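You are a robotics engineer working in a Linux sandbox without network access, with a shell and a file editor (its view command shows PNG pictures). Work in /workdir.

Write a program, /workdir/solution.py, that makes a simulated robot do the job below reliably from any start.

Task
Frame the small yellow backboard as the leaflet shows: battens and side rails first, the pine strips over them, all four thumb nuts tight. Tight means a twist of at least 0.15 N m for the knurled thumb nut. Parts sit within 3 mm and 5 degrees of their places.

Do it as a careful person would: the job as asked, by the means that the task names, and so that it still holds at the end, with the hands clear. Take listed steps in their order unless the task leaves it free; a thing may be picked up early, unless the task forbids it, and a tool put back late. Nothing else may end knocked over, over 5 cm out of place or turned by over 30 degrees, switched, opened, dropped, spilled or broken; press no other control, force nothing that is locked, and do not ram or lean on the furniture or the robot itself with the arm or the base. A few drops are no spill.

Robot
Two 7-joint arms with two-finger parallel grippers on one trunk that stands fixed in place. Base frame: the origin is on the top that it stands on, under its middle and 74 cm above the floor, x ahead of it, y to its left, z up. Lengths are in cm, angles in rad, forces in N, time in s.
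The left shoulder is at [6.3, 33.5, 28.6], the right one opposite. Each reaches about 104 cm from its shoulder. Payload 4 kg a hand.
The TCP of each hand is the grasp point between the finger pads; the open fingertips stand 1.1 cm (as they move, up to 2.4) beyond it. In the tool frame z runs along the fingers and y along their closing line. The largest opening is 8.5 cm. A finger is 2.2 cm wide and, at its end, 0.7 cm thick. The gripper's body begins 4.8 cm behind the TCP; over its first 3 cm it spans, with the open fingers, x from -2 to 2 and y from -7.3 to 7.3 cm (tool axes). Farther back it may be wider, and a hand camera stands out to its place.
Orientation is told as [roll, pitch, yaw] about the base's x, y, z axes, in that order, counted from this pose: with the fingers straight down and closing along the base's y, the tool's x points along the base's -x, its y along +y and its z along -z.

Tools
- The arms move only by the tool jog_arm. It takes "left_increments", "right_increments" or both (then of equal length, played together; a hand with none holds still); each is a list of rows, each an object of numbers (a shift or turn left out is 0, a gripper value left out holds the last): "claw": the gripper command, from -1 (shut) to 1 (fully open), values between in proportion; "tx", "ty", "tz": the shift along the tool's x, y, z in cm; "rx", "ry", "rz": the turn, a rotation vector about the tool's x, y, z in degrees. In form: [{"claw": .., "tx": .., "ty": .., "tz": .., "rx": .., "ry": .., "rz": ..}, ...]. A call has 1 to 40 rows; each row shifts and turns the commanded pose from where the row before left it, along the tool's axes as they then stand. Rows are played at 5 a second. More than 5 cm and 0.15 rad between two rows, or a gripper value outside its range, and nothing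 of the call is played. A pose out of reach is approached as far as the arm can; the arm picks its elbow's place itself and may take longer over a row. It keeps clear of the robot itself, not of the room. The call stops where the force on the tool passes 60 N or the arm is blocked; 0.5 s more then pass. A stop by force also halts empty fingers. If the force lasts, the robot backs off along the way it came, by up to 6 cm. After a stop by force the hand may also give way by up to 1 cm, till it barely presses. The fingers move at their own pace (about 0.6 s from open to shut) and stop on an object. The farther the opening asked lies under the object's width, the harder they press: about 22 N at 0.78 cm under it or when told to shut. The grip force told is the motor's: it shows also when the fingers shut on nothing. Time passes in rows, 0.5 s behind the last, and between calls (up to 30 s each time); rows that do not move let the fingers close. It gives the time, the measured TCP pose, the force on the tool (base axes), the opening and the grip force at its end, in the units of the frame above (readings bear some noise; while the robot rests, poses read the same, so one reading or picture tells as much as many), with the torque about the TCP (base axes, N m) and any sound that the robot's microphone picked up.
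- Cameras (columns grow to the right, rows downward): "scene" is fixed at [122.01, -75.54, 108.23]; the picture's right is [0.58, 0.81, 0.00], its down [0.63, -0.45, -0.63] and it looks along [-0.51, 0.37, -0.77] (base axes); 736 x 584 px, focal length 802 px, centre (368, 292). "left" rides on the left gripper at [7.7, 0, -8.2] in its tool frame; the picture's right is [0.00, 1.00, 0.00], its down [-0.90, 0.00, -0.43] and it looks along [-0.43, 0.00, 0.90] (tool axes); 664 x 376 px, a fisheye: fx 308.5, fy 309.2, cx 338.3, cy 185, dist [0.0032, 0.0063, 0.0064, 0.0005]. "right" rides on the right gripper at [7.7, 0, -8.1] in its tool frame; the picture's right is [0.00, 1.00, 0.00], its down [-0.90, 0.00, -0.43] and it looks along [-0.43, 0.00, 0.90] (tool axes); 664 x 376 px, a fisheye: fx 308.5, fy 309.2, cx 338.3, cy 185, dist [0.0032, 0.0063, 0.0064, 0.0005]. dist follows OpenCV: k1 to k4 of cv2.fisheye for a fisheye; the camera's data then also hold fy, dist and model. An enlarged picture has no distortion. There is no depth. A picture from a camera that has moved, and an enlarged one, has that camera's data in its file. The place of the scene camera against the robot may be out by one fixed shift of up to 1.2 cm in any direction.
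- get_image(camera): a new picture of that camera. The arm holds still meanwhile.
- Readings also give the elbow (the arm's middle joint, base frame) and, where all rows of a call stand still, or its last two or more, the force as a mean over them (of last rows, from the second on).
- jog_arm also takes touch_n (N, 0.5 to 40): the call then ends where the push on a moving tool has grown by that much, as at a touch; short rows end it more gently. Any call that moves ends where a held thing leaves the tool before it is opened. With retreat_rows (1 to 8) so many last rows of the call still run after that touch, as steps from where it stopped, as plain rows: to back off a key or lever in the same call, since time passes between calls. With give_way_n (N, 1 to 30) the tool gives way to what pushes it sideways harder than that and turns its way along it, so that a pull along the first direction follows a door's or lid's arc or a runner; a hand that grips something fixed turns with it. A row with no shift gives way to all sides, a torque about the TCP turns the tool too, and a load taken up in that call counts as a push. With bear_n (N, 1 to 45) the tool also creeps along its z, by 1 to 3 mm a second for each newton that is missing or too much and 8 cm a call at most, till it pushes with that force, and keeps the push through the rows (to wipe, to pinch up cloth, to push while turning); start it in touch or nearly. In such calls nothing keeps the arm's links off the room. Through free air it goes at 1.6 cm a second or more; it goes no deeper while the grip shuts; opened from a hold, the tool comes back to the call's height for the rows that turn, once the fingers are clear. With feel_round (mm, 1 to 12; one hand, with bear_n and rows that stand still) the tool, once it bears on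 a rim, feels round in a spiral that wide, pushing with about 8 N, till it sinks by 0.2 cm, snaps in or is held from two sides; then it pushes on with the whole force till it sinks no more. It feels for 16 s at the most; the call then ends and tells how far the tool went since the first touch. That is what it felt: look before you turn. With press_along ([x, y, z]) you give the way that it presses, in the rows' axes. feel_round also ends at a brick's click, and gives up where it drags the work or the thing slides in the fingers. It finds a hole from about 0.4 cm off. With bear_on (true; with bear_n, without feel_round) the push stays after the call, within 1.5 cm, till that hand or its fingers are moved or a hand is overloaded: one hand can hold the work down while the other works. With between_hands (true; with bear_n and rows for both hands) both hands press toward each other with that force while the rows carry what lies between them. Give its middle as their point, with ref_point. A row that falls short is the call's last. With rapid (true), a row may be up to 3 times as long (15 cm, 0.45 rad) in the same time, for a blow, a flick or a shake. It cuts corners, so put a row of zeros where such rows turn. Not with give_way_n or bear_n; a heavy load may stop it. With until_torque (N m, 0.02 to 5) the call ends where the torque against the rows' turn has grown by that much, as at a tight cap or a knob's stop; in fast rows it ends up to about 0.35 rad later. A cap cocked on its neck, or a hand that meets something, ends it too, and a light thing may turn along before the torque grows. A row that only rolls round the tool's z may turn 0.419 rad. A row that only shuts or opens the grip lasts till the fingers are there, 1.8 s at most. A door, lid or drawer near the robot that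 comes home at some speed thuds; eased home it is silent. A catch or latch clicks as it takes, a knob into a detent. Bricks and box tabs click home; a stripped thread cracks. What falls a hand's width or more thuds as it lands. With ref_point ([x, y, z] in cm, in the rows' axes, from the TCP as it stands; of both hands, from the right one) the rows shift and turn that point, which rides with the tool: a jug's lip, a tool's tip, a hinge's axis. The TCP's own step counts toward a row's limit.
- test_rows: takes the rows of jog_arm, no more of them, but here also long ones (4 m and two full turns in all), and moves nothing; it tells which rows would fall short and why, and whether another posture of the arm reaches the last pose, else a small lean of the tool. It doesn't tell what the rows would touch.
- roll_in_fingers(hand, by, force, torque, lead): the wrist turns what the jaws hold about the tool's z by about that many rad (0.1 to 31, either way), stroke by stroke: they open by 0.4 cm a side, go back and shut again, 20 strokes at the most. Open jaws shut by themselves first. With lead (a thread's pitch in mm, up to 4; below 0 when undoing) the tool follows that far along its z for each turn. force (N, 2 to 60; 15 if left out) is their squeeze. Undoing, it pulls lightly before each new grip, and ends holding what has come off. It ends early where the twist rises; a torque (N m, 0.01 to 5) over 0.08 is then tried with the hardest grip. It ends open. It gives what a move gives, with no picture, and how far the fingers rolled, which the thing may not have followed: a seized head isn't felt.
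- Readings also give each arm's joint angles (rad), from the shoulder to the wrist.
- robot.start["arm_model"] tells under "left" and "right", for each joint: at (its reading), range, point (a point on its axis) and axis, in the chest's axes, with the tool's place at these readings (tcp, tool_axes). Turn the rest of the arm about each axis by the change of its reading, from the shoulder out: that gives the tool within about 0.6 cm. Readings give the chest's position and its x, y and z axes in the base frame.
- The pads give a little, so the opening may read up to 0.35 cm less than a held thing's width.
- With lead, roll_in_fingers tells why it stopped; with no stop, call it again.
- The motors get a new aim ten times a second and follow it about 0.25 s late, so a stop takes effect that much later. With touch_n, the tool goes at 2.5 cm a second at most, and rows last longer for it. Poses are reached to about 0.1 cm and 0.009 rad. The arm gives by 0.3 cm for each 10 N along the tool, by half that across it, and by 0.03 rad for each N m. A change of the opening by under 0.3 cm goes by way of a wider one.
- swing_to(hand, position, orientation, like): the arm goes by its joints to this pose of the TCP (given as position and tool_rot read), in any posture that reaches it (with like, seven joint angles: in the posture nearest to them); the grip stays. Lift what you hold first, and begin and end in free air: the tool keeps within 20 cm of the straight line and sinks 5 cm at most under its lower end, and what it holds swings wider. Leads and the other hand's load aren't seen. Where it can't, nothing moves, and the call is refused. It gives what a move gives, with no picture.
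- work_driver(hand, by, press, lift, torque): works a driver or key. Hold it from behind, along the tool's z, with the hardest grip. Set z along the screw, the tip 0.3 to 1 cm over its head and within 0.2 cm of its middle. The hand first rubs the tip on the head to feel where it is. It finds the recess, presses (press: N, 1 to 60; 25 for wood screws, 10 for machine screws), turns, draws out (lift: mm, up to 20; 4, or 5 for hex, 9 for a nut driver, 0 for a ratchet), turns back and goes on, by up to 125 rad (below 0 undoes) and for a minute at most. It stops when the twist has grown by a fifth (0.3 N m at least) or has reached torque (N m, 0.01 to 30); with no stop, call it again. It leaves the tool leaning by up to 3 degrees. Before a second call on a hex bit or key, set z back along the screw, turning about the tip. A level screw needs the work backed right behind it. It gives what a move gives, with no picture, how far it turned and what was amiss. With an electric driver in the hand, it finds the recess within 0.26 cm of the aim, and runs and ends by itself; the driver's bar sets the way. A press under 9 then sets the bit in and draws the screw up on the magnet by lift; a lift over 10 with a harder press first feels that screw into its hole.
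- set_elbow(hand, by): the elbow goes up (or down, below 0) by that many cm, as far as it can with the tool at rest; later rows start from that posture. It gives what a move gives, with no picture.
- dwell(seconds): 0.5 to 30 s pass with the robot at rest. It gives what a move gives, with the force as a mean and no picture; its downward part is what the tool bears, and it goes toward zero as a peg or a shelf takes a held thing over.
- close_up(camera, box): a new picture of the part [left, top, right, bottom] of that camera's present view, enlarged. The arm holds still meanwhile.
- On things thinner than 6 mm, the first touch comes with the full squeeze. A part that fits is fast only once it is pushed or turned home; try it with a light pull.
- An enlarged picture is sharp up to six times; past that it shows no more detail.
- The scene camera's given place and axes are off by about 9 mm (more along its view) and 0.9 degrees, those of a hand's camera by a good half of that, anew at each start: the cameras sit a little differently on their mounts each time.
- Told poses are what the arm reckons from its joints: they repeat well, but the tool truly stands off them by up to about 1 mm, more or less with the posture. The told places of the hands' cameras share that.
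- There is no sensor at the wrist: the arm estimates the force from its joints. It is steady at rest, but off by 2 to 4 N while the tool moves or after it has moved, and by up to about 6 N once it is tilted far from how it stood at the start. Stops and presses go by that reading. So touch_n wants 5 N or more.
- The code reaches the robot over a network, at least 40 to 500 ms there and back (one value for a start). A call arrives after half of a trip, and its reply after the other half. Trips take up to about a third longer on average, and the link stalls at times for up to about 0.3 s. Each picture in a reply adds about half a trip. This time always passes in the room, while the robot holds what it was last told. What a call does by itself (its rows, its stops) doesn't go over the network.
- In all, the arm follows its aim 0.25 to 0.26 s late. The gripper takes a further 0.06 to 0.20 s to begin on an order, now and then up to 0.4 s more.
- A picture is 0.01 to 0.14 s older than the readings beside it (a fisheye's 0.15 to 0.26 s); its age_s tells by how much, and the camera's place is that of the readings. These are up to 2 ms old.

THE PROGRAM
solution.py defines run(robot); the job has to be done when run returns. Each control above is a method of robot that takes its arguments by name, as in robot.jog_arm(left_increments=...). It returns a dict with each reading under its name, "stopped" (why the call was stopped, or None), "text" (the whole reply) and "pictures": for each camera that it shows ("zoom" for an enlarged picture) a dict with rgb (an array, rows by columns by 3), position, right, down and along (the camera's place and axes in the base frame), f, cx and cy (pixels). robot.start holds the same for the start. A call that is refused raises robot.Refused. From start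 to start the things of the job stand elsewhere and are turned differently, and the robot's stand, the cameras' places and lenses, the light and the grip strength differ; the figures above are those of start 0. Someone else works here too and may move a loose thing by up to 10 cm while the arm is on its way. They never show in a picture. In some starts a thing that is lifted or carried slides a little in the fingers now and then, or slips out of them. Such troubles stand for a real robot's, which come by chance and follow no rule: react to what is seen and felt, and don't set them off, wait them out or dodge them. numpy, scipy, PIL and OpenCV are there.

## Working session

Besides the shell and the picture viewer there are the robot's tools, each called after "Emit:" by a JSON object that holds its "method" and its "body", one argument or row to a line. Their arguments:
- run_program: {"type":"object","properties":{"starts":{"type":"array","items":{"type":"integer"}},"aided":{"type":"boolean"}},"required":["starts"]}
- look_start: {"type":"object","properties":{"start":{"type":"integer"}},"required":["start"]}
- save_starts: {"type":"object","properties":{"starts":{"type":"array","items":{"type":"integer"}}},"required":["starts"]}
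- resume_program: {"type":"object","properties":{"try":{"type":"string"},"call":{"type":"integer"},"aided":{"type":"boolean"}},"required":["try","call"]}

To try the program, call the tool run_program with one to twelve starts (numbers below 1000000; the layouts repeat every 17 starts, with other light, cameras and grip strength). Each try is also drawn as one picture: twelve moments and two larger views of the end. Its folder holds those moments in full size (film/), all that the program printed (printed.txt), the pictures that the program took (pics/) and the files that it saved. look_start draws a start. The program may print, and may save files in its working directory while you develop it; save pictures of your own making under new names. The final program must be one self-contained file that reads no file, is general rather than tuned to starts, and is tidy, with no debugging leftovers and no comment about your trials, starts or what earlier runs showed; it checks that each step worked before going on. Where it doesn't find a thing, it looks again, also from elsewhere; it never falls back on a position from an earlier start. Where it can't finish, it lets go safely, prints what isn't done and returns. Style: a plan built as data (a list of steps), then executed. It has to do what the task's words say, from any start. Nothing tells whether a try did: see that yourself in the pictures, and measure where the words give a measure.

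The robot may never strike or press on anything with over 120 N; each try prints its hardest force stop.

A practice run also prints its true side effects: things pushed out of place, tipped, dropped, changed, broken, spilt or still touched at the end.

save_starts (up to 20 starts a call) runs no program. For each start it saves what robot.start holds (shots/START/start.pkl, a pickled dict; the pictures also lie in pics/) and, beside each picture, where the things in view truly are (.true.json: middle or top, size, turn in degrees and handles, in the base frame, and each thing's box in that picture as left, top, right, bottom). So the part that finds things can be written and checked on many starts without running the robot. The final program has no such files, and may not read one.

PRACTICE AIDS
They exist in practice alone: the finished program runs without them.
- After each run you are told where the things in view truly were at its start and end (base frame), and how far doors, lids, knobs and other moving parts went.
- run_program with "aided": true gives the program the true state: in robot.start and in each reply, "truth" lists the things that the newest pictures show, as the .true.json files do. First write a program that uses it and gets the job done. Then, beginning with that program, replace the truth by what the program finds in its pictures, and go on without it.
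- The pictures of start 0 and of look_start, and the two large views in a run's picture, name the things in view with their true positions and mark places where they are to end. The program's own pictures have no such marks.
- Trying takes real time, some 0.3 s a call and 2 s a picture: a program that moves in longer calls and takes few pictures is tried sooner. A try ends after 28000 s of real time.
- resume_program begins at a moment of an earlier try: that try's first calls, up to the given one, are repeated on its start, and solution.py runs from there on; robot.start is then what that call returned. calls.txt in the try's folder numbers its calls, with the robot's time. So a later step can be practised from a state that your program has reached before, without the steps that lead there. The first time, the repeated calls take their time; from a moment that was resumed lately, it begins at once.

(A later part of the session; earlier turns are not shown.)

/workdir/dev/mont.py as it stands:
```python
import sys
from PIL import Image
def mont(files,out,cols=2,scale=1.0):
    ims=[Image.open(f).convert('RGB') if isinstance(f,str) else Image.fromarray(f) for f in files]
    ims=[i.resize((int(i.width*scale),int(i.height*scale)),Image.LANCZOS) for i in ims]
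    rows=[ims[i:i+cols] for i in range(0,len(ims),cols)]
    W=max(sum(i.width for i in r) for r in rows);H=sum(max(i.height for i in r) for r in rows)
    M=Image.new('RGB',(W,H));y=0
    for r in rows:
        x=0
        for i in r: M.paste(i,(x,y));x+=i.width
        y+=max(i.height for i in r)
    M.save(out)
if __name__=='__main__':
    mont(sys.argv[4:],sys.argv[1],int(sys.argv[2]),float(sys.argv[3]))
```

Emit:
{"method": "run_program", "body": {
  "starts": [1040,1042,1043,1044,1045,1046,1047,1048]
}}

```text
start 1040: the program ran to its end; ended at 1469 s after 500 calls; force stops 0; side effects: none; picture: runs/035_start1040/film.png
truly, at the start (base frame, cm): small yellow backboard middle [52.0, -12.5, 3.4], turned 0.0 degrees; yellow frame batten middle [33.0, -17.0, 1.8], turned 90.0 degrees; yellow frame batten middle [71.0, -17.0, 1.8], turned 90.0 degrees; brown side rail middle [27.5, -17.0, 1.8], turned 90.0 degrees; brown side rail middle [76.5, -17.0, 1.8], turned 90.0 degrees; short pine cover strip middle [22.0, -17.0, 1.5], turned 90.0 degrees; short pine cover strip middle [82.0, -17.0, 1.5], turned 90.0 degrees; long pine cover strip middle [15.1, -13.0, 1.5], turned 92.0 degrees; long pine cover strip middle [88.5, -13.1, 1.5], turned -79.0 degrees; knurled thumb nut middle [41.6, -33.6, 1.1], turned -163.0 degrees; knurled thumb nut middle [43.8, -27.9, 1.5], turned 119.0 degrees; knurled thumb nut middle [71.1, -36.1, 0.6], turned -172.0 degrees; knurled thumb nut middle [61.8, -34.3, 1.2], turned 0.0 degrees; picture frame leaflet middle [44.5, 16.3, 13.3], turned -1.0 degrees; frame work board middle [52.0, -17.0, 0.5], turned 0.0 degrees
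truly, at the end (base frame, cm): small yellow backboard middle [52.0, -12.5, 3.4], turned 1.0 degrees; yellow frame batten middle [52.1, -21.3, 2.7], turned 1.0 degrees; yellow frame batten middle [52.0, -3.7, 2.7], turned -179.0 degrees; brown side rail middle [39.2, -12.6, 2.7], turned -89.0 degrees; brown side rail middle [64.8, -12.4, 2.7], turned 91.0 degrees; short pine cover strip middle [39.2, -12.6, 4.2], turned 90.0 degrees; short pine cover strip middle [64.8, -12.4, 4.2], turned 90.0 degrees; long pine cover strip middle [51.9, -3.7, 4.2], turned 1.0 degrees; long pine cover strip middle [52.1, -21.3, 4.2], turned -179.0 degrees; knurled thumb nut middle [39.3, -21.4, 5.4], turned 92.0 degrees; knurled thumb nut middle [39.1, -3.8, 5.4], turned 100.0 degrees; knurled thumb nut middle [64.7, -3.6, 5.4], turned -168.0 degrees; knurled thumb nut middle [64.9, -21.2, 5.4], turned 143.0 degrees; frame work board middle [52.0, -17.0, 0.5], turned 0.0 degrees; picture frame leaflet middle [44.5, 16.3, 13.3], turned -1.0 degrees
The backboard is framed and all four nuts are tight.

start 1042: the program ran to its end; ended at 1447 s after 519 calls; force stops 0; side effects: none; picture: runs/035_start1042/film.png
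truly, at the start (base frame, cm): small yellow backboard middle [52.0, -12.5, 3.4], turned 0.0 degrees; yellow frame batten middle [33.0, -17.0, 1.8], turned 90.0 degrees; yellow frame batten middle [71.0, -17.0, 1.8], turned 90.0 degrees; brown side rail middle [27.5, -17.0, 1.8], turned 90.0 degrees; brown side rail middle [76.5, -17.0, 1.8], turned 90.0 degrees; short pine cover strip middle [22.0, -17.0, 1.5], turned 90.0 degrees; short pine cover strip middle [83.5, -9.9, 1.5], turned 71.0 degrees; long pine cover strip middle [10.7, -14.9, 1.2], turned -84.0 degrees; long pine cover strip middle [90.8, -11.9, 1.5], turned -91.0 degrees; knurled thumb nut middle [52.9, -36.0, 0.6], turned -16.0 degrees; knurled thumb nut middle [28.7, -31.9, 1.5], turned -52.0 degrees; knurled thumb nut middle [55.5, -28.2, 1.5], turned 0.0 degrees; knurled thumb nut middle [62.3, -31.9, 1.5], turned -62.0 degrees; picture frame leaflet middle [55.0, 13.8, 13.3], turned -3.0 degrees; frame work board middle [52.0, -17.0, 0.5], turned 0.0 degrees
truly, at the end (base frame, cm): small yellow backboard middle [51.9, -12.8, 3.4], turned -1.0 degrees; yellow frame batten middle [51.6, -21.6, 2.7], turned -1.0 degrees; yellow frame batten middle [52.0, -4.0, 2.7], turned 179.0 degrees; brown side rail middle [39.1, -12.5, 2.7], turned -91.0 degrees; brown side rail middle [64.7, -13.1, 2.7], turned 89.0 degrees; short pine cover strip middle [39.0, -12.5, 4.2], turned 89.0 degrees; short pine cover strip middle [64.7, -13.1, 4.2], turned 89.0 degrees; long pine cover strip middle [52.1, -4.0, 4.2], turned 179.0 degrees; long pine cover strip middle [51.7, -21.6, 4.2], turned 179.0 degrees; knurled thumb nut middle [38.9, -21.3, 5.4], turned -20.0 degrees; knurled thumb nut middle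 [64.5, -21.9, 5.4], turned -83.0 degrees; knurled thumb nut middle [39.3, -3.7, 5.4], turned -13.0 degrees; knurled thumb nut middle [64.9, -4.3, 5.4], turned -73.0 degrees; frame work board middle [52.0, -17.0, 0.5], turned 0.0 degrees; picture frame leaflet middle [55.0, 13.8, 13.3], turned -3.0 degrees
The backboard is framed and all four nuts are tight.

start 1043: the program ran to its end; ended at 1429 s after 488 calls; force stops 0; side effects: none; picture: runs/035_start1043/film.png
truly, at the start (base frame, cm): small yellow backboard middle [52.0, -12.5, 3.4], turned 0.0 degrees; yellow frame batten middle [33.0, -17.0, 1.8], turned 90.0 degrees; yellow frame batten middle [71.0, -17.0, 1.8], turned 90.0 degrees; brown side rail middle [27.5, -17.0, 1.8], turned 90.0 degrees; brown side rail middle [76.6, -24.6, 1.8], turned -98.0 degrees; short pine cover strip middle [22.8, -20.1, 1.5], turned 96.0 degrees; short pine cover strip middle [82.0, -17.0, 1.5], turned 90.0 degrees; long pine cover strip middle [14.0, -9.1, 1.5], turned -102.0 degrees; long pine cover strip middle [98.5, -14.4, 0.6], turned 100.0 degrees; knurled thumb nut middle [43.6, -30.8, 1.5], turned 104.0 degrees; knurled thumb nut middle [36.7, -35.7, 0.6], turned 128.0 degrees; knurled thumb nut middle [69.1, -36.0, 0.6], turned 5.0 degrees; knurled thumb nut middle [54.8, -32.1, 1.5], turned 161.0 degrees; picture frame leaflet middle [58.9, 14.4, 13.3], turned -6.0 degrees; frame work board middle [52.0, -17.0, 0.5], turned 0.0 degrees
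truly, at the end (base frame, cm): small yellow backboard middle [51.8, -12.4, 3.4], turned 0.0 degrees; yellow frame batten middle [51.9, -21.2, 2.7], turned 0.0 degrees; yellow frame batten middle [51.8, -3.6, 2.7], turned -180.0 degrees; brown side rail middle [39.1, -12.5, 2.7], turned -90.0 degrees; brown side rail middle [64.7, -12.3, 2.7], turned -90.0 degrees; short pine cover strip middle [39.0, -12.5, 4.2], turned 90.0 degrees; short pine cover strip middle [64.7, -12.3, 4.2], turned 90.0 degrees; long pine cover strip middle [51.8, -3.6, 4.2], turned -180.0 degrees; long pine cover strip middle [51.8, -21.1, 4.2], turned 0.0 degrees; knurled thumb nut middle [39.0, -3.6, 5.4], turned 105.0 degrees; knurled thumb nut middle [39.1, -21.2, 5.4], turned 152.0 degrees; knurled thumb nut middle [64.7, -21.1, 5.4], turned -6.0 degrees; knurled thumb nut middle [64.6, -3.5, 5.4], turned 151.0 degrees; frame work board middle [52.0, -17.0, 0.5], turned 0.0 degrees
The backboard is framed and all four nuts are tight.

start 1044: the program ran to its end; ended at 1482 s after 536 calls; force stops 0; side effects: none; picture: runs/035_start1044/film.png
truly, at the start (base frame, cm): small yellow backboard middle [52.0, -12.5, 3.4], turned 0.0 degrees; yellow frame batten middle [33.0, -17.0, 1.8], turned 90.0 degrees; yellow frame batten middle [71.0, -17.0, 1.8], turned 90.0 degrees; brown side rail middle [27.5, -17.0, 1.8], turned 90.0 degrees; brown side rail middle [76.5, -17.0, 1.8], turned 90.0 degrees; short pine cover strip middle [22.0, -17.0, 1.5], turned 90.0 degrees; short pine cover strip middle [83.3, -22.7, 1.5], turned 89.0 degrees; long pine cover strip middle [8.8, -13.1, 0.6], turned 85.0 degrees; long pine cover strip middle [92.5, -13.8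, 1.4], turned 76.0 degrees; knurled thumb nut middle [46.6, -33.7, 1.1], turned -173.0 degrees; knurled thumb nut middle [41.8, -34.2, 1.2], turned -175.0 degrees; knurled thumb nut middle [67.6, -35.5, 0.6], turned -90.0 degrees; knurled thumb nut middle [62.5, -32.0, 1.5], turned -55.0 degrees; picture frame leaflet middle [57.4, 15.7, 13.3], turned -11.0 degrees; frame work board middle [52.0, -17.0, 0.5], turned 0.0 degrees
truly, at the end (base frame, cm): small yellow backboard middle [51.6, -12.4, 3.4], turned -1.0 degrees; yellow frame batten middle [51.5, -21.2, 2.7], turned -1.0 degrees; yellow frame batten middle [51.6, -3.6, 2.7], turned 179.0 degrees; brown side rail middle [38.8, -12.2, 2.7], turned -91.0 degrees; brown side rail middle [64.4, -12.5, 2.7], turned 90.0 degrees; short pine cover strip middle [38.7, -12.3, 4.2], turned 89.0 degrees; short pine cover strip middle [64.4, -12.5, 4.2], turned 90.0 degrees; long pine cover strip middle [51.7, -3.6, 4.2], turned -1.0 degrees; long pine cover strip middle [51.5, -21.2, 4.2], turned 0.0 degrees; knurled thumb nut middle [38.7, -21.1, 5.4], turned 78.0 degrees; knurled thumb nut middle [64.3, -21.3, 5.4], turned -128.0 degrees; knurled thumb nut middle [64.5, -3.7, 5.4], turned -48.0 degrees; knurled thumb nut middle [38.9, -3.5, 5.4], turned -38.0 degrees; frame work board middle [52.0, -17.0, 0.5], turned 0.0 degrees
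fit short strip: the part slipped out of the fingers
The backboard is framed and all four nuts are tight.

start 1045: the program ran to its end; ended at 1657 s after 697 calls; force stops 0; side effects: none; picture: runs/035_start1045/film.png
truly, at the start (base frame, cm): small yellow backboard middle [52.0, -12.5, 3.4], turned 0.0 degrees; yellow frame batten middle [33.0, -17.0, 1.8], turned 90.0 degrees; yellow frame batten middle [71.0, -17.0, 1.8], turned 90.0 degrees; brown side rail middle [27.5, -17.0, 1.8], turned 90.0 degrees; brown side rail middle [76.5, -17.0, 1.8], turned 90.0 degrees; short pine cover strip middle [23.0, -22.4, 1.5], turned -85.0 degrees; short pine cover strip middle [82.0, -17.0, 1.5], turned 90.0 degrees; long pine cover strip middle [15.2, -11.7, 1.5], turned 102.0 degrees; long pine cover strip middle [97.8, -22.2, 1.1], turned 125.0 degrees; knurled thumb nut middle [45.3, -26.0, 1.5], turned 34.0 degrees; knurled thumb nut middle [50.6, -30.3, 1.5], turned 37.0 degrees; knurled thumb nut middle [56.5, -29.6, 1.5], turned 109.0 degrees; knurled thumb nut middle [77.9, -32.4, 1.5], turned 6.0 degrees; picture frame leaflet middle [51.3, 16.5, 13.3], turned 6.0 degrees; frame work board middle [52.0, -17.0, 0.5], turned 0.0 degrees
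truly, at the end (base frame, cm): small yellow backboard middle [52.0, -12.5, 3.4], turned 0.0 degrees; yellow frame batten middle [52.0, -21.3, 2.7], turned 0.0 degrees; yellow frame batten middle [52.1, -3.6, 2.7], turned 180.0 degrees; brown side rail middle [39.3, -12.4, 2.7], turned -90.0 degrees; brown side rail middle [64.8, -12.6, 2.7], turned 90.0 degrees; short pine cover strip middle [39.2, -12.4, 4.2], turned -90.0 degrees; short pine cover strip middle [64.9, -12.6, 4.2], turned 90.0 degrees; long pine cover strip middle [52.1, -3.7, 4.2], turned 180.0 degrees; long pine cover strip middle [52.0, -21.3, 4.2], turned 180.0 degrees; knurled thumb nut middle [39.3, -3.6, 5.4], turned 113.0 degrees; knurled thumb nut middle [39.2, -21.2, 5.4], turned 17.0 degrees; knurled thumb nut middle [64.9, -3.8, 5.4], turned 79.0 degrees; knurled thumb nut middle [64.8, -21.4, 5.4], turned 42.0 degrees; frame work board middle [52.0, -17.0, 0.5], turned 0.0 degrees; picture frame leaflet middle [51.3, 16.5, 13.3], turned 6.0 degrees
fit batten: the fingers met something on the way to the batten
fit batten: the part slipped out of the fingers
fit long strip: the long strip sits askew in the fingers
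fit long strip: the part slipped out of the fingers
fit nut: the nut has shifted in the fingers
The backboard is framed and all four nuts are tight.

start 1046: the program ran to its end; ended at 1612 s after 559 calls; force stops 0; side effects: none; picture: runs/035_start1046/film.png
truly, at the start (base frame, cm): small yellow backboard middle [52.0, -12.5, 3.4], turned 0.0 degrees; yellow frame batten middle [33.0, -17.0, 1.8], turned 90.0 degrees; yellow frame batten middle [71.0, -17.0, 1.8], turned 90.0 degrees; brown side rail middle [27.5, -17.0, 1.8], turned 90.0 degrees; brown side rail middle [76.8, -23.1, 1.8], turned -100.0 degrees; short pine cover strip middle [22.0, -17.0, 1.5], turned 90.0 degrees; short pine cover strip middle [82.0, -17.0, 1.5], turned 90.0 degrees; long pine cover strip middle [11.3, -14.9, 1.3], turned -100.0 degrees; long pine cover strip middle [93.0, -25.2, 1.4], turned 51.0 degrees; knurled thumb nut middle [46.7, -34.2, 1.2], turned -176.0 degrees; knurled thumb nut middle [27.7, -29.0, 1.5], turned -117.0 degrees; knurled thumb nut middle [70.9, -36.2, 0.6], turned 175.0 degrees; knurled thumb nut middle [62.9, -33.7, 1.1], turned 101.0 degrees; picture frame leaflet middle [44.9, 13.1, 13.3], turned 1.0 degrees; frame work board middle [52.0, -17.0, 0.5], turned 0.0 degrees
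truly, at the end (base frame, cm): small yellow backboard middle [51.9, -12.7, 3.4], turned 0.0 degrees; yellow frame batten middle [51.9, -21.5, 2.7], turned 0.0 degrees; yellow frame batten middle [51.8, -3.9, 2.7], turned -180.0 degrees; brown side rail middle [39.1, -12.7, 2.7], turned -90.0 degrees; brown side rail middle [64.7, -12.6, 2.7], turned -90.0 degrees; short pine cover strip middle [39.0, -12.7, 4.2], turned 90.0 degrees; short pine cover strip middle [64.7, -12.7, 4.2], turned 90.0 degrees; long pine cover strip middle [51.8, -3.9, 4.2], turned -180.0 degrees; long pine cover strip middle [51.9, -21.5, 4.2], turned 0.0 degrees; knurled thumb nut middle [64.7, -21.5, 5.4], turned -127.0 degrees; knurled thumb nut middle [39.1, -21.5, 5.4], turned -150.0 degrees; knurled thumb nut middle [39.1, -3.9, 5.4], turned -170.0 degrees; knurled thumb nut middle [64.7, -3.9, 5.4], turned -14.0 degrees; frame work board middle [52.0, -17.0, 0.5], turned 0.0 degrees; picture frame leaflet middle [44.9, 13.1, 13.3], turned 1.0 degrees
The backboard is framed and all four nuts are tight.

start 1047: the program ran to its end; ended at 1425 s after 452 calls; force stops 0; side effects: none; picture: runs/035_start1047/film.png
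truly, at the start (base frame, cm): small yellow backboard middle [52.0, -12.5, 3.4], turned 0.0 degrees; yellow frame batten middle [33.0, -17.0, 1.8], turned 90.0 degrees; yellow frame batten middle [71.0, -17.0, 1.8], turned 90.0 degrees; brown side rail middle [27.5, -17.0, 1.8], turned 90.0 degrees; brown side rail middle [76.5, -17.0, 1.8], turned 90.0 degrees; short pine cover strip middle [21.4, -10.0, 1.5], turned 97.0 degrees; short pine cover strip middle [82.0, -17.0, 1.5], turned 90.0 degrees; long pine cover strip middle [16.5, -17.0, 1.5], turned 90.0 degrees; long pine cover strip middle [91.5, -11.7, 1.5], turned 68.0 degrees; knurled thumb nut middle [37.7, -27.4, 1.5], turned 120.0 degrees; knurled thumb nut middle [50.4, -32.5, 1.5], turned 131.0 degrees; knurled thumb nut middle [65.2, -31.2, 1.5], turned -28.0 degrees; knurled thumb nut middle [58.8, -35.9, 0.6], turned 157.0 degrees; picture frame leaflet middle [52.1, 13.8, 13.3], turned -5.0 degrees; frame work board middle [52.0, -17.0, 0.5], turned 0.0 degrees
truly, at the end (base frame, cm): small yellow backboard middle [51.9, -12.5, 3.4], turned -1.0 degrees; yellow frame batten middle [51.7, -21.4, 2.7], turned -1.0 degrees; yellow frame batten middle [52.1, -3.7, 2.7], turned 179.0 degrees; brown side rail middle [39.1, -12.3, 2.7], turned -91.0 degrees; brown side rail middle [64.8, -12.8, 2.7], turned 89.0 degrees; short pine cover strip middle [39.1, -12.3, 4.2], turned 89.0 degrees; short pine cover strip middle [64.8, -12.7, 4.2], turned 89.0 degrees; long pine cover strip middle [52.1, -3.8, 4.2], turned -1.0 degrees; long pine cover strip middle [51.8, -21.3, 4.2], turned -1.0 degrees; knurled thumb nut middle [39.3, -3.5, 5.4], turned 124.0 degrees; knurled thumb nut middle [39.0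, -21.1, 5.4], turned 107.0 degrees; knurled thumb nut middle [64.9, -4.0, 5.4], turned -38.0 degrees; knurled thumb nut middle [64.6, -21.6, 5.4], turned 152.0 degrees; frame work board middle [52.0, -17.0, 0.5], turned 0.0 degrees; picture frame leaflet middle [52.1, 13.8, 13.3], turned -5.0 degrees
The backboard is framed and all four nuts are tight.

start 1048: the program ran to its end; ended at 1867 s after 687 calls; force stops 0; side effects: none; picture: runs/035_start1048/film.png
truly, at the start (base frame, cm): small yellow backboard middle [52.1, -14.8, 3.4], turned -179.0 degrees; yellow frame batten middle [33.0, -17.0, 1.8], turned 90.0 degrees; yellow frame batten middle [71.0, -17.0, 1.8], turned 90.0 degrees; brown side rail middle [27.5, -17.0, 1.8], turned 90.0 degrees; brown side rail middle [76.5, -17.0, 1.8], turned 90.0 degrees; short pine cover strip middle [22.0, -17.0, 1.5], turned 90.0 degrees; short pine cover strip middle [85.6, -21.6, 1.5], turned 93.0 degrees; long pine cover strip middle [16.5, -17.0, 1.5], turned 90.0 degrees; long pine cover strip middle [90.5, -16.1, 1.5], turned -89.0 degrees; knurled thumb nut middle [11.3, -18.0, 1.1], turned 180.0 degrees; knurled thumb nut middle [46.9, -35.8, 0.6], turned 70.0 degrees; knurled thumb nut middle [56.6, -36.2, 0.6], turned 90.0 degrees; knurled thumb nut middle [63.7, -31.4, 1.5], turned -3.0 degrees; picture frame leaflet middle [50.5, 16.3, 13.3], turned -2.0 degrees; frame work board middle [52.0, -17.0, 0.5], turned 0.0 degrees
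truly, at the end (base frame, cm): small yellow backboard middle [52.1, -14.8, 3.4], turned -179.0 degrees; yellow frame batten middle [52.3, -23.6, 2.7], turned 1.0 degrees; yellow frame batten middle [52.0, -6.0, 2.7], turned -179.0 degrees; brown side rail middle [39.3, -15.0, 2.7], turned -89.0 degrees; brown side rail middle [64.9, -14.7, 2.7], turned 91.0 degrees; short pine cover strip middle [39.2, -15.0, 4.2], turned 91.0 degrees; short pine cover strip middle [64.9, -14.6, 4.2], turned 91.0 degrees; long pine cover strip middle [52.0, -6.0, 4.2], turned 1.0 degrees; long pine cover strip middle [52.2, -23.6, 4.2], turned 1.0 degrees; knurled thumb nut middle [65.0, -23.4, 5.4], turned -7.0 degrees; knurled thumb nut middle [39.4, -23.9, 5.4], turned 160.0 degrees; knurled thumb nut middle [39.1, -6.3, 5.4], turned 150.0 degrees; knurled thumb nut middle [64.7, -5.8, 5.4], turned -23.0 degrees; frame work board middle [52.0, -17.0, 0.5], turned 0.0 degrees; picture frame leaflet middle [50.5, 16.3, 13.3], turned -2.0 degrees
fit short strip: the short strip sits askew in the fingers
fit short strip: the part slipped out of the fingers
fit long strip: the part slipped out of the fingers
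fit nut: the part slipped out of the fingers
fit nut: the part slipped out of the fingers
The backboard is framed and all four nuts are tight.
```

```bash
cd /workdir; cmp solution.py dev/final_v4.py && echo same
```

```text
same
```

Emit:
{"method": "run_program", "body": {
  "starts": [1049,1050,1051,1052,1053,1054,1055,1056]
}}

```text
start 1049: the program ran to its end; ended at 1492 s after 503 calls; force stops 0; side effects: none; picture: runs/036_start1049/film.png
truly, at the start (base frame, cm): small yellow backboard middle [55.7, -14.1, 3.4], turned -92.0 degrees; yellow frame batten middle [33.0, -17.0, 1.8], turned 90.0 degrees; yellow frame batten middle [71.0, -17.0, 1.8], turned 90.0 degrees; brown side rail middle [27.5, -17.0, 1.8], turned 90.0 degrees; brown side rail middle [76.5, -17.0, 1.8], turned 90.0 degrees; short pine cover strip middle [21.6, -7.0, 1.5], turned 93.0 degrees; short pine cover strip middle [82.0, -17.0, 1.5], turned 90.0 degrees; long pine cover strip middle [16.5, -17.0, 1.5], turned 90.0 degrees; long pine cover strip middle [90.4, -18.7, 1.5], turned 76.0 degrees; knurled thumb nut middle [12.1, -18.0, 1.5], turned 92.0 degrees; knurled thumb nut middle [39.8, -35.6, 0.6], turned 179.0 degrees; knurled thumb nut middle [66.2, -34.4, 0.6], turned 166.0 degrees; knurled thumb nut middle [61.9, -31.2, 1.5], turned -179.0 degrees; picture frame leaflet middle [54.5, 16.7, 13.3], turned 14.0 degrees; frame work board middle [52.0, -17.0, 0.5], turned 0.0 degrees
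truly, at the end (base frame, cm): small yellow backboard middle [55.8, -14.1, 3.4], turned -93.0 degrees; yellow frame batten middle [47.0, -13.6, 2.7], turned 87.0 degrees; yellow frame batten middle [64.5, -14.5, 2.7], turned 87.0 degrees; brown side rail middle [56.4, -1.4, 2.7], turned -3.0 degrees; brown side rail middle [55.1, -26.9, 2.7], turned 177.0 degrees; short pine cover strip middle [55.1, -26.9, 4.2], turned -3.0 degrees; short pine cover strip middle [56.5, -1.4, 4.2], turned 177.0 degrees; long pine cover strip middle [47.0, -13.6, 4.2], turned -93.0 degrees; long pine cover strip middle [64.5, -14.6, 4.2], turned -93.0 degrees; knurled thumb nut middle [65.3, -1.8, 5.4], turned 21.0 degrees; knurled thumb nut middle [46.3, -26.4, 5.4], turned -124.0 degrees; knurled thumb nut middle [63.9, -27.4, 5.4], turned -153.0 degrees; knurled thumb nut middle [47.7, -0.9, 5.4], turned -104.0 degrees; frame work board middle [52.0, -17.0, 0.5], turned 0.0 degrees
The backboard is framed and all four nuts are tight.

start 1050: the program ran to its end; ended at 1731 s after 563 calls; force stops 0; side effects: none; picture: runs/036_start1050/film.png
truly, at the start (base frame, cm): small yellow backboard middle [52.0, -12.5, 3.4], turned 0.0 degrees; yellow frame batten middle [33.0, -17.0, 1.8], turned 90.0 degrees; yellow frame batten middle [70.4, -35.2, 0.9], turned 178.0 degrees; brown side rail middle [27.5, -17.0, 1.8], turned 90.0 degrees; brown side rail middle [74.8, -10.1, 1.8], turned 93.0 degrees; short pine cover strip middle [22.0, -17.0, 1.5], turned 90.0 degrees; short pine cover strip middle [81.4, -8.9, 1.5], turned -102.0 degrees; long pine cover strip middle [7.6, -17.7, 1.3], turned 175.0 degrees; long pine cover strip middle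 [87.5, -17.0, 1.5], turned 90.0 degrees; knurled thumb nut middle [22.2, -29.8, 1.5], turned -110.0 degrees; knurled thumb nut middle [44.5, -32.1, 1.5], turned -5.0 degrees; knurled thumb nut middle [68.5, -29.5, 1.5], turned -87.0 degrees; knurled thumb nut middle [73.6, -21.0, 1.5], turned 74.0 degrees; picture frame leaflet middle [42.2, 14.3, 13.3], turned -3.0 degrees; frame work board middle [52.0, -17.0, 0.5], turned 0.0 degrees
truly, at the end (base frame, cm): small yellow backboard middle [51.8, -12.2, 3.4], turned 0.0 degrees; yellow frame batten middle [51.8, -3.4, 2.7], turned 180.0 degrees; yellow frame batten middle [51.8, -21.0, 2.7], turned 180.0 degrees; brown side rail middle [39.0, -12.2, 2.7], turned -90.0 degrees; brown side rail middle [64.6, -12.3, 2.7], turned 90.0 degrees; short pine cover strip middle [39.0, -12.2, 4.2], turned 90.0 degrees; short pine cover strip middle [64.6, -12.3, 4.2], turned -90.0 degrees; long pine cover strip middle [51.8, -3.4, 4.2], turned 0.0 degrees; long pine cover strip middle [51.8, -21.0, 4.2], turned 0.0 degrees; knurled thumb nut middle [64.6, -21.1, 5.4], turned -140.0 degrees; knurled thumb nut middle [39.0, -3.4, 5.4], turned 10.0 degrees; knurled thumb nut middle [39.0, -21.0, 5.4], turned -110.0 degrees; knurled thumb nut middle [64.6, -3.5, 5.4], turned 59.0 degrees; frame work board middle [52.0, -17.0, 0.5], turned 0.0 degrees; picture frame leaflet middle [42.2, 14.3, 13.3], turned -3.0 degrees
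fit batten: the part slipped out of the fingers
The backboard is framed and all four nuts are tight.

start 1051: the program ran to its end; ended at 1461 s after 475 calls; force stops 0; side effects: none; picture: runs/036_start1051/film.png
truly, at the start (base frame, cm): small yellow backboard middle [53.5, -13.1, 3.4], turned 0.0 degrees; yellow frame batten middle [34.5, -17.5, 1.8], turned 90.0 degrees; yellow frame batten middle [72.5, -17.7, 1.8], turned 90.0 degrees; brown side rail middle [29.0, -17.5, 1.8], turned 90.0 degrees; brown side rail middle [78.0, -17.7, 1.8], turned 90.0 degrees; short pine cover strip middle [23.5, -17.5, 1.5], turned 90.0 degrees; short pine cover strip middle [83.1, -23.6, 1.5], turned -88.0 degrees; long pine cover strip middle [18.0, -17.5, 1.5], turned 90.0 degrees; long pine cover strip middle [89.0, -17.7, 1.5], turned 90.0 degrees; knurled thumb nut middle [24.0, -31.1, 1.5], turned 167.0 degrees; knurled thumb nut middle [52.2, -31.5, 1.5], turned 23.0 degrees; knurled thumb nut middle [63.6, -34.5, 0.8], turned -64.0 degrees; knurled thumb nut middle [67.0, -28.8, 1.5], turned 109.0 degrees; picture frame leaflet middle [60.9, 14.6, 13.3], turned -7.0 degrees; frame work board middle [53.5, -17.6, 0.5], turned 0.0 degrees
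truly, at the end (base frame, cm): small yellow backboard middle [53.4, -13.1, 3.4], turned 0.0 degrees; yellow frame batten middle [53.5, -21.9, 2.7], turned 0.0 degrees; yellow frame batten middle [53.3, -4.3, 2.7], turned -180.0 degrees; brown side rail middle [40.7, -13.1, 2.7], turned -90.0 degrees; brown side rail middle [66.2, -13.1, 2.7], turned 90.0 degrees; short pine cover strip middle [40.6, -13.1, 4.2], turned 90.0 degrees; short pine cover strip middle [66.2, -13.0, 4.2], turned -90.0 degrees; long pine cover strip middle [53.4, -4.3, 4.2], turned 0.0 degrees; long pine cover strip middle [53.4, -21.9, 4.2], turned 0.0 degrees; knurled thumb nut middle [66.2, -21.9, 5.4], turned 141.0 degrees; knurled thumb nut middle [40.6, -4.3, 5.4], turned 28.0 degrees; knurled thumb nut middle [40.6, -21.9, 5.4], turned -22.0 degrees; knurled thumb nut middle [66.2, -4.3, 5.4], turned 89.0 degrees; frame work board middle [53.5, -17.6, 0.5], turned 0.0 degrees
The backboard is framed and all four nuts are tight.

start 1052: the program ran to its end; ended at 1859 s after 743 calls; force stops 0; side effects: none; picture: runs/036_start1052/film.png
truly, at the start (base frame, cm): small yellow backboard middle [52.9, -12.5, 3.4], turned 2.0 degrees; yellow frame batten middle [34.0, -17.6, 1.8], turned 92.0 degrees; yellow frame batten middle [72.0, -16.4, 1.8], turned 92.0 degrees; brown side rail middle [28.5, -17.7, 1.8], turned 92.0 degrees; brown side rail middle [77.5, -16.3, 1.8], turned 92.0 degrees; short pine cover strip middle [23.0, -17.9, 1.5], turned 92.0 degrees; short pine cover strip middle [95.9, -13.0, 1.1], turned -70.0 degrees; long pine cover strip middle [17.1, -22.8, 1.5], turned 90.0 degrees; long pine cover strip middle [87.7, -10.2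, 1.5], turned 97.0 degrees; knurled thumb nut middle [46.3, -26.2, 1.5], turned 1.0 degrees; knurled thumb nut middle [39.6, -34.3, 0.8], turned 74.0 degrees; knurled thumb nut middle [54.3, -28.3, 1.5], turned 176.0 degrees; knurled thumb nut middle [62.8, -31.6, 1.5], turned -82.0 degrees; picture frame leaflet middle [60.8, 12.7, 13.3], turned 0.0 degrees; frame work board middle [53.0, -17.0, 0.5], turned 2.0 degrees
truly, at the end (base frame, cm): small yellow backboard middle [52.7, -12.9, 3.4], turned 1.0 degrees; yellow frame batten middle [52.9, -21.7, 2.7], turned -179.0 degrees; yellow frame batten middle [52.6, -4.0, 2.7], turned -179.0 degrees; brown side rail middle [39.9, -13.1, 2.7], turned -89.0 degrees; brown side rail middle [65.5, -12.6, 2.7], turned 91.0 degrees; short pine cover strip middle [39.9, -13.1, 4.2], turned 91.0 degrees; short pine cover strip middle [65.5, -12.6, 4.2], turned 91.0 degrees; long pine cover strip middle [52.6, -4.1, 4.2], turned -179.0 degrees; long pine cover strip middle [52.8, -21.6, 4.2], turned -179.0 degrees; knurled thumb nut middle [39.8, -4.3, 5.4], turned 78.0 degrees; knurled thumb nut middle [65.6, -21.5, 5.4], turned 112.0 degrees; knurled thumb nut middle [65.4, -3.9, 5.4], turned 142.0 degrees; knurled thumb nut middle [40.0, -21.8, 5.4], turned -112.0 degrees; frame work board middle [53.0, -17.0, 0.5], turned 2.0 degrees; picture frame leaflet middle [60.8, 12.7, 13.3], turned 0.0 degrees
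fit batten: the part slipped out of the fingers
fit short strip: the part slipped out of the fingers
fit short strip: the fingers missed the short strip
fit short strip: the fingers missed the short strip
fit short strip: the fingers missed the short strip
fit nut: the grip shut on nothing
The backboard is framed and all four nuts are tight.

start 1053: the program ran to its end; ended at 1758 s after 550 calls; force stops 0; side effects: none; picture: runs/036_start1053/film.png
truly, at the start (base frame, cm): small yellow backboard middle [52.0, -12.5, 3.4], turned 0.0 degrees; yellow frame batten middle [33.0, -17.0, 1.8], turned 90.0 degrees; yellow frame batten middle [71.0, -17.0, 1.8], turned 90.0 degrees; brown side rail middle [28.8, -9.5, 1.8], turned -91.0 degrees; brown side rail middle [76.5, -17.0, 1.8], turned 90.0 degrees; short pine cover strip middle [22.0, -17.0, 1.5], turned 90.0 degrees; short pine cover strip middle [82.0, -17.0, 1.5], turned 90.0 degrees; long pine cover strip middle [16.5, -17.0, 1.5], turned 90.0 degrees; long pine cover strip middle [94.1, -23.8, 1.2], turned 110.0 degrees; knurled thumb nut middle [38.0, -35.8, 0.6], turned 153.0 degrees; knurled thumb nut middle [48.5, -28.2, 1.5], turned 0.0 degrees; knurled thumb nut middle [71.2, -35.7, 0.6], turned 126.0 degrees; knurled thumb nut middle [57.4, -34.4, 0.6], turned -17.0 degrees; picture frame leaflet middle [58.7, 15.4, 13.3], turned -11.0 degrees; frame work board middle [52.0, -17.0, 0.5], turned 0.0 degrees
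truly, at the end (base frame, cm): small yellow backboard middle [51.9, -12.9, 3.4], turned 0.0 degrees; yellow frame batten middle [51.9, -21.7, 2.7], turned 0.0 degrees; yellow frame batten middle [51.9, -4.1, 2.7], turned 179.0 degrees; brown side rail middle [39.0, -12.8, 2.7], turned 90.0 degrees; brown side rail middle [64.7, -13.0, 2.7], turned 90.0 degrees; short pine cover strip middle [39.0, -12.9, 4.2], turned 90.0 degrees; short pine cover strip middle [64.7, -13.0, 4.2], turned 90.0 degrees; long pine cover strip middle [51.9, -4.1, 4.2], turned 0.0 degrees; long pine cover strip middle [51.9, -21.7, 4.2], turned 180.0 degrees; knurled thumb nut middle [39.0, -21.7, 5.4], turned 164.0 degrees; knurled thumb nut middle [39.1, -4.1, 5.4], turned -14.0 degrees; knurled thumb nut middle [64.7, -4.1, 5.4], turned 159.0 degrees; knurled thumb nut middle [64.6, -21.7, 5.4], turned 24.0 degrees; frame work board middle [52.0, -17.0, 0.5], turned 0.0 degrees
fit side rail: the part slipped out of the fingers
fit nut: the part slipped out of the fingers
The backboard is framed and all four nuts are tight.

start 1054: the program ran to its end; ended at 1533 s after 512 calls; force stops 0; side effects: none; picture: runs/036_start1054/film.png
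truly, at the start (base frame, cm): small yellow backboard middle [53.8, -12.8, 3.4], turned -3.0 degrees; yellow frame batten middle [33.0, -17.0, 1.8], turned 90.0 degrees; yellow frame batten middle [71.0, -17.0, 1.8], turned 90.0 degrees; brown side rail middle [28.2, -9.1, 1.8], turned 86.0 degrees; brown side rail middle [76.5, -17.0, 1.8], turned 90.0 degrees; short pine cover strip middle [22.0, -17.0, 1.5], turned 90.0 degrees; short pine cover strip middle [82.0, -17.0, 1.5], turned 90.0 degrees; long pine cover strip middle [17.0, -23.4, 1.5], turned -86.0 degrees; long pine cover strip middle [90.5, -25.4, 1.5], turned -71.0 degrees; knurled thumb nut middle [43.7, -28.3, 1.5], turned 144.0 degrees; knurled thumb nut middle [27.2, -30.5, 1.5], turned 174.0 degrees; knurled thumb nut middle [66.7, -27.6, 1.5], turned 20.0 degrees; knurled thumb nut middle [58.9, -35.2, 0.6], turned -44.0 degrees; picture frame leaflet middle [53.7, 13.7, 13.3], turned -5.0 degrees; frame work board middle [52.0, -17.0, 0.5], turned 0.0 degrees
truly, at the end (base frame, cm): small yellow backboard middle [53.8, -12.9, 3.4], turned -3.0 degrees; yellow frame batten middle [53.3, -21.7, 2.7], turned 177.0 degrees; yellow frame batten middle [54.3, -4.1, 2.7], turned 176.0 degrees; brown side rail middle [41.1, -12.1, 2.7], turned 87.0 degrees; brown side rail middle [66.6, -13.6, 2.7], turned 87.0 degrees; short pine cover strip middle [66.6, -13.6, 4.2], turned 87.0 degrees; short pine cover strip middle [41.0, -12.2, 4.2], turned 87.0 degrees; long pine cover strip middle [53.3, -21.7, 4.2], turned -3.0 degrees; long pine cover strip middle [54.3, -4.2, 4.2], turned -3.0 degrees; knurled thumb nut middle [40.5, -21.0, 5.4], turned 117.0 degrees; knurled thumb nut middle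 [41.5, -3.4, 5.4], turned 175.0 degrees; knurled thumb nut middle [66.1, -22.4, 5.4], turned 32.0 degrees; knurled thumb nut middle [67.1, -4.9, 5.4], turned 1.0 degrees; frame work board middle [52.0, -17.0, 0.5], turned 0.0 degrees; picture frame leaflet middle [53.7, 13.7, 13.3], turned -5.0 degrees
The backboard is framed and all four nuts are tight.

start 1055: the program ran to its end; ended at 1627 s after 519 calls; force stops 0; side effects: none; picture: runs/036_start1055/film.png
truly, at the start (base frame, cm): small yellow backboard middle [52.0, -12.5, 3.4], turned 0.0 degrees; yellow frame batten middle [33.0, -17.0, 1.8], turned 90.0 degrees; yellow frame batten middle [71.0, -17.0, 1.8], turned 90.0 degrees; brown side rail middle [27.3, -22.1, 1.8], turned -79.0 degrees; brown side rail middle [76.5, -17.0, 1.8], turned 90.0 degrees; short pine cover strip middle [22.0, -17.0, 1.5], turned 90.0 degrees; short pine cover strip middle [82.0, -17.0, 1.5], turned 90.0 degrees; long pine cover strip middle [16.5, -17.0, 1.5], turned 90.0 degrees; long pine cover strip middle [87.5, -17.0, 1.5], turned 90.0 degrees; knurled thumb nut middle [43.4, -25.6, 1.5], turned 73.0 degrees; knurled thumb nut middle [46.8, -31.9, 1.5], turned -175.0 degrees; knurled thumb nut middle [57.6, -35.3, 0.6], turned 59.0 degrees; knurled thumb nut middle [57.8, -28.1, 1.5], turned 79.0 degrees; picture frame leaflet middle [57.0, 12.2, 13.3], turned 3.0 degrees; frame work board middle [52.0, -17.0, 0.5], turned 0.0 degrees
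truly, at the end (base frame, cm): small yellow backboard middle [51.9, -11.9, 3.4], turned -1.0 degrees; yellow frame batten middle [51.7, -20.7, 2.7], turned -1.0 degrees; yellow frame batten middle [52.1, -3.0, 2.7], turned 179.0 degrees; brown side rail middle [39.1, -11.6, 2.7], turned 89.0 degrees; brown side rail middle [64.7, -12.2, 2.7], turned 89.0 degrees; short pine cover strip middle [39.0, -11.6, 4.2], turned 89.0 degrees; short pine cover strip middle [64.7, -12.2, 4.2], turned 89.0 degrees; long pine cover strip middle [52.1, -3.1, 4.2], turned -1.0 degrees; long pine cover strip middle [51.7, -20.6, 4.2], turned -1.0 degrees; knurled thumb nut middle [39.3, -2.8, 5.4], turned 142.0 degrees; knurled thumb nut middle [38.8, -20.4, 5.4], turned 166.0 degrees; knurled thumb nut middle [64.4, -21.0, 5.4], turned 92.0 degrees; knurled thumb nut middle [64.9, -3.4, 5.4], turned 63.0 degrees; frame work board middle [52.0, -17.0, 0.5], turned 0.0 degrees; picture frame leaflet middle [57.0, 12.2, 13.3], turned 3.0 degrees
fit long strip: the part slipped out of the fingers
The backboard is framed and all four nuts are tight.

start 1056: the program ran to its end; ended at 1584 s after 529 calls; force stops 0; side effects: none; picture: runs/036_start1056/film.png
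truly, at the start (base frame, cm): small yellow backboard middle [52.0, -12.5, 3.4], turned 0.0 degrees; yellow frame batten middle [33.0, -17.0, 1.8], turned 90.0 degrees; yellow frame batten middle [71.0, -17.0, 1.8], turned 90.0 degrees; brown side rail middle [27.5, -17.0, 1.8], turned 90.0 degrees; brown side rail middle [76.2, -18.5, 1.8], turned 95.0 degrees; short pine cover strip middle [22.0, -17.0, 1.5], turned 90.0 degrees; short pine cover strip middle [82.0, -17.0, 1.5], turned 90.0 degrees; long pine cover strip middle [10.4, -15.2, 1.2], turned -89.0 degrees; long pine cover strip middle [92.4, -14.3, 1.4], turned -74.0 degrees; knurled thumb nut middle [39.1, -35.7, 0.6], turned 124.0 degrees; knurled thumb nut middle [32.4, -35.2, 0.6], turned -121.0 degrees; knurled thumb nut middle [67.3, -35.7, 0.6], turned 120.0 degrees; knurled thumb nut middle [61.3, -30.5, 1.5], turned 83.0 degrees; picture frame leaflet middle [58.5, 14.6, 13.3], turned 5.0 degrees; frame work board middle [52.0, -17.0, 0.5], turned 0.0 degrees
truly, at the end (base frame, cm): small yellow backboard middle [51.9, -12.6, 3.4], turned 0.0 degrees; yellow frame batten middle [51.8, -21.4, 2.7], turned 0.0 degrees; yellow frame batten middle [52.0, -3.8, 2.7], turned 180.0 degrees; brown side rail middle [39.1, -12.4, 2.7], turned -91.0 degrees; brown side rail middle [64.7, -12.6, 2.7], turned 90.0 degrees; short pine cover strip middle [39.0, -12.5, 4.2], turned 90.0 degrees; short pine cover strip middle [64.7, -12.6, 4.2], turned 90.0 degrees; long pine cover strip middle [51.9, -3.7, 4.2], turned 180.0 degrees; long pine cover strip middle [51.9, -21.3, 4.2], turned 0.0 degrees; knurled thumb nut middle [39.1, -3.7, 5.4], turned 169.0 degrees; knurled thumb nut middle [39.0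, -21.3, 5.4], turned -77.0 degrees; knurled thumb nut middle [64.6, -21.4, 5.4], turned 138.0 degrees; knurled thumb nut middle [64.7, -3.8, 5.4], turned 87.0 degrees; frame work board middle [52.0, -17.0, 0.5], turned 0.0 degrees
fit nut: the grip shut on nothing
The backboard is framed and all four nuts are tight.
```

```bash
cd /workdir; for s in 1056 1052; do echo == $s; awk '{printf "%s %s %s d=%.1f\n",$1,$2,$4,$2-p; p=$2}' runs/036_start$s/calls.txt | grep -E "roll|swing" | tr '\n' ';'; echo; done; grep -h "shut on nothing" runs/*/out.txt | head -3 | cut -c1-330
```

```text
== 1056
3 7.4 swing_to d=3.1;283 560.5 roll_in_fingers d=70.8;287 570.4 swing_to d=2.0;327 697.1 roll_in_fingers d=63.0;331 754.1 roll_in_fingers d=51.8;360 856.6 roll_in_fingers d=60.6;364 924.2 roll_in_fingers d=61.5;368 981.6 roll_in_fingers d=51.4;393 1082.0 roll_in_fingers d=63.1;396 1148.3 roll_in_fingers d=62.7;399 1192.2 roll_in_fingers d=40.2;425 1292.2 roll_in_fingers d=62.4;429 1358.8 roll_in_fingers d=60.5;433 1406.5 roll_in_fingers d=41.8;454 1445.7 roll_in_fingers d=11.8;471 1482.0 roll_in_fingers d=14.6;494 1524.4 roll_in_fingers d=12.2;517 1565.2 roll_in_fingers d=12.1;529 1583.9 swing_to d=1.8;
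== 1052
3 16.0 swing_to d=12.4;69 132.9 swing_to d=2.1;186 301.6 swing_to d=2.1;260 420.4 swing_to d=1.6;293 473.9 swing_to d=1.4;346 560.8 swing_to d=2.4;504 865.1 roll_in_fingers d=64.2;508 933.2 roll_in_fingers d=62.0;511 987.2 roll_in_fingers d=50.7;537 1085.4 roll_in_fingers d=62.9;541 1152.1 roll_in_fingers d=61.3;545 1199.7 roll_in_fingers d=42.2;572 1297.2 roll_in_fingers d=61.7;575 1361.5 roll_in_fingers d=61.2;578 1406.4 roll_in_fingers d=41.7;609 1507.2 roll_in_fingers d=56.7;613 1516.5 swing_to d=1.9;653 1627.0 roll_in_fingers d=62.0;657 1693.7 roll_in_fingers d=61.7;661 1711.3 roll_in_fingers d=12.4;680 1744.8 roll_in_fingers d=11.4;697 1775.1 roll_in_fingers d=11.8;714 1808.8 roll_in_fingers d=14.9;731 1842.2 roll_in_fingers d=14.6;743 1858.9 swing_to d=1.6;
```

View /workdir/runs/036_start1056/film.png

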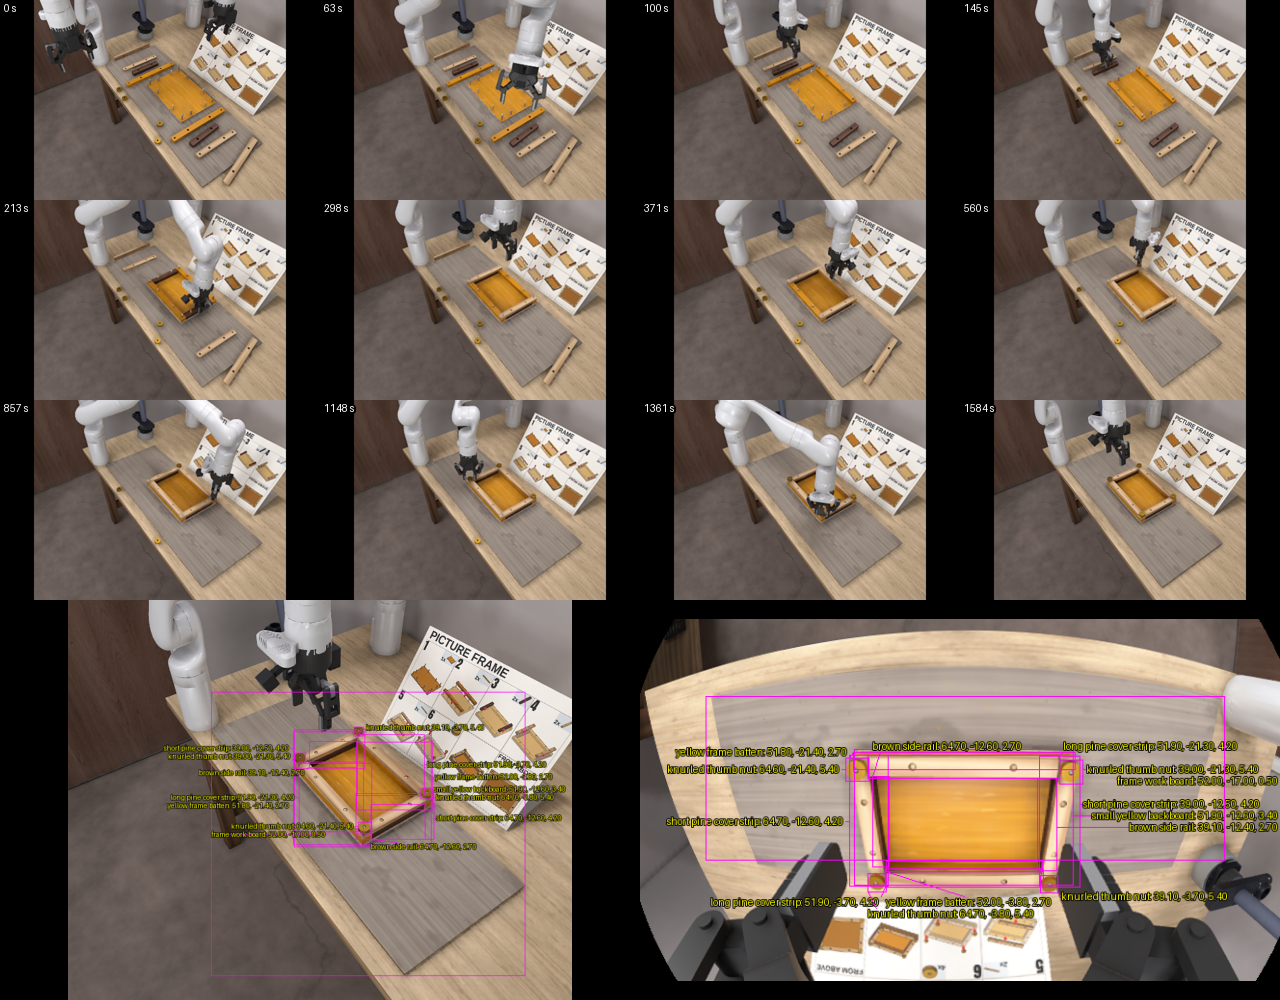

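```bash
cd /workdir; sed -n 270,335p runs/036_start1056/calls.txt | awk '{printf "%s:%s ",$1,$4}'; echo; python3 - <<'E'
import glob,os,subprocess
out=[]
for run,call in (('036_start1056',283),('036_start1052',609)):
    calls=[l.split() for l in open(f'/workdir/runs/{run}/calls.txt') if l[0].isdigit()]
    n=sum(1 for c in calls if c[-1]=='close_up' and int(c[0])<call)
    files=sorted(glob.glob(f'/workdir/runs/{run}/pics/*_zoom.png'),key=lambda f:int(os.path.basename(f).split('_')[0]))
    out+=[files[n-1],files[n+1],files[n+3],files[n+5]]
subprocess.run(['python3','/workdir/dev/mont.py','/tmp/m.png','4','0.5']+out); print(out)
E
```

```text
270:test_rows 271:jog_arm 272:jog_arm 273:jog_arm 274:jog_arm 275:jog_arm 276:close_up 277:jog_arm 278:jog_arm 279:close_up 280:jog_arm 281:jog_arm 282:jog_arm 283:roll_in_fingers 284:jog_arm 285:jog_arm 286:jog_arm 287:swing_to 288:jog_arm 289:jog_arm 290:close_up 291:jog_arm 292:jog_arm 293:close_up 294:jog_arm 295:jog_arm 296:close_up 297:jog_arm 298:jog_arm 299:close_up 300:jog_arm 301:jog_arm 302:close_up 303:set_elbow 304:jog_arm 305:jog_arm 306:close_up 307:jog_arm 308:jog_arm 309:close_up 310:jog_arm 311:jog_arm 312:close_up 313:jog_arm 314:jog_arm 315:close_up 316:jog_arm 317:jog_arm 318:close_up 319:jog_arm 320:jog_arm 321:close_up 322:jog_arm 323:jog_arm 324:close_up 325:jog_arm 326:jog_arm 327:roll_in_fingers 328:jog_arm 329:set_elbow 330:jog_arm 331:roll_in_fingers 332:jog_arm 333:jog_arm 334:jog_arm 335:jog_arm 
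['/workdir/runs/036_start1056/pics/317_zoom.png', '/workdir/runs/036_start1056/pics/333_zoom.png', '/workdir/runs/036_start1056/pics/339_zoom.png', '/workdir/runs/036_start1056/pics/347_zoom.png', '/workdir/runs/036_start1052/pics/659_zoom.png', '/workdir/runs/036_start1052/pics/675_zoom.png', '/workdir/runs/036_start1052/pics/681_zoom.png', '/workdir/runs/036_start1052/pics/688_zoom.png']
```

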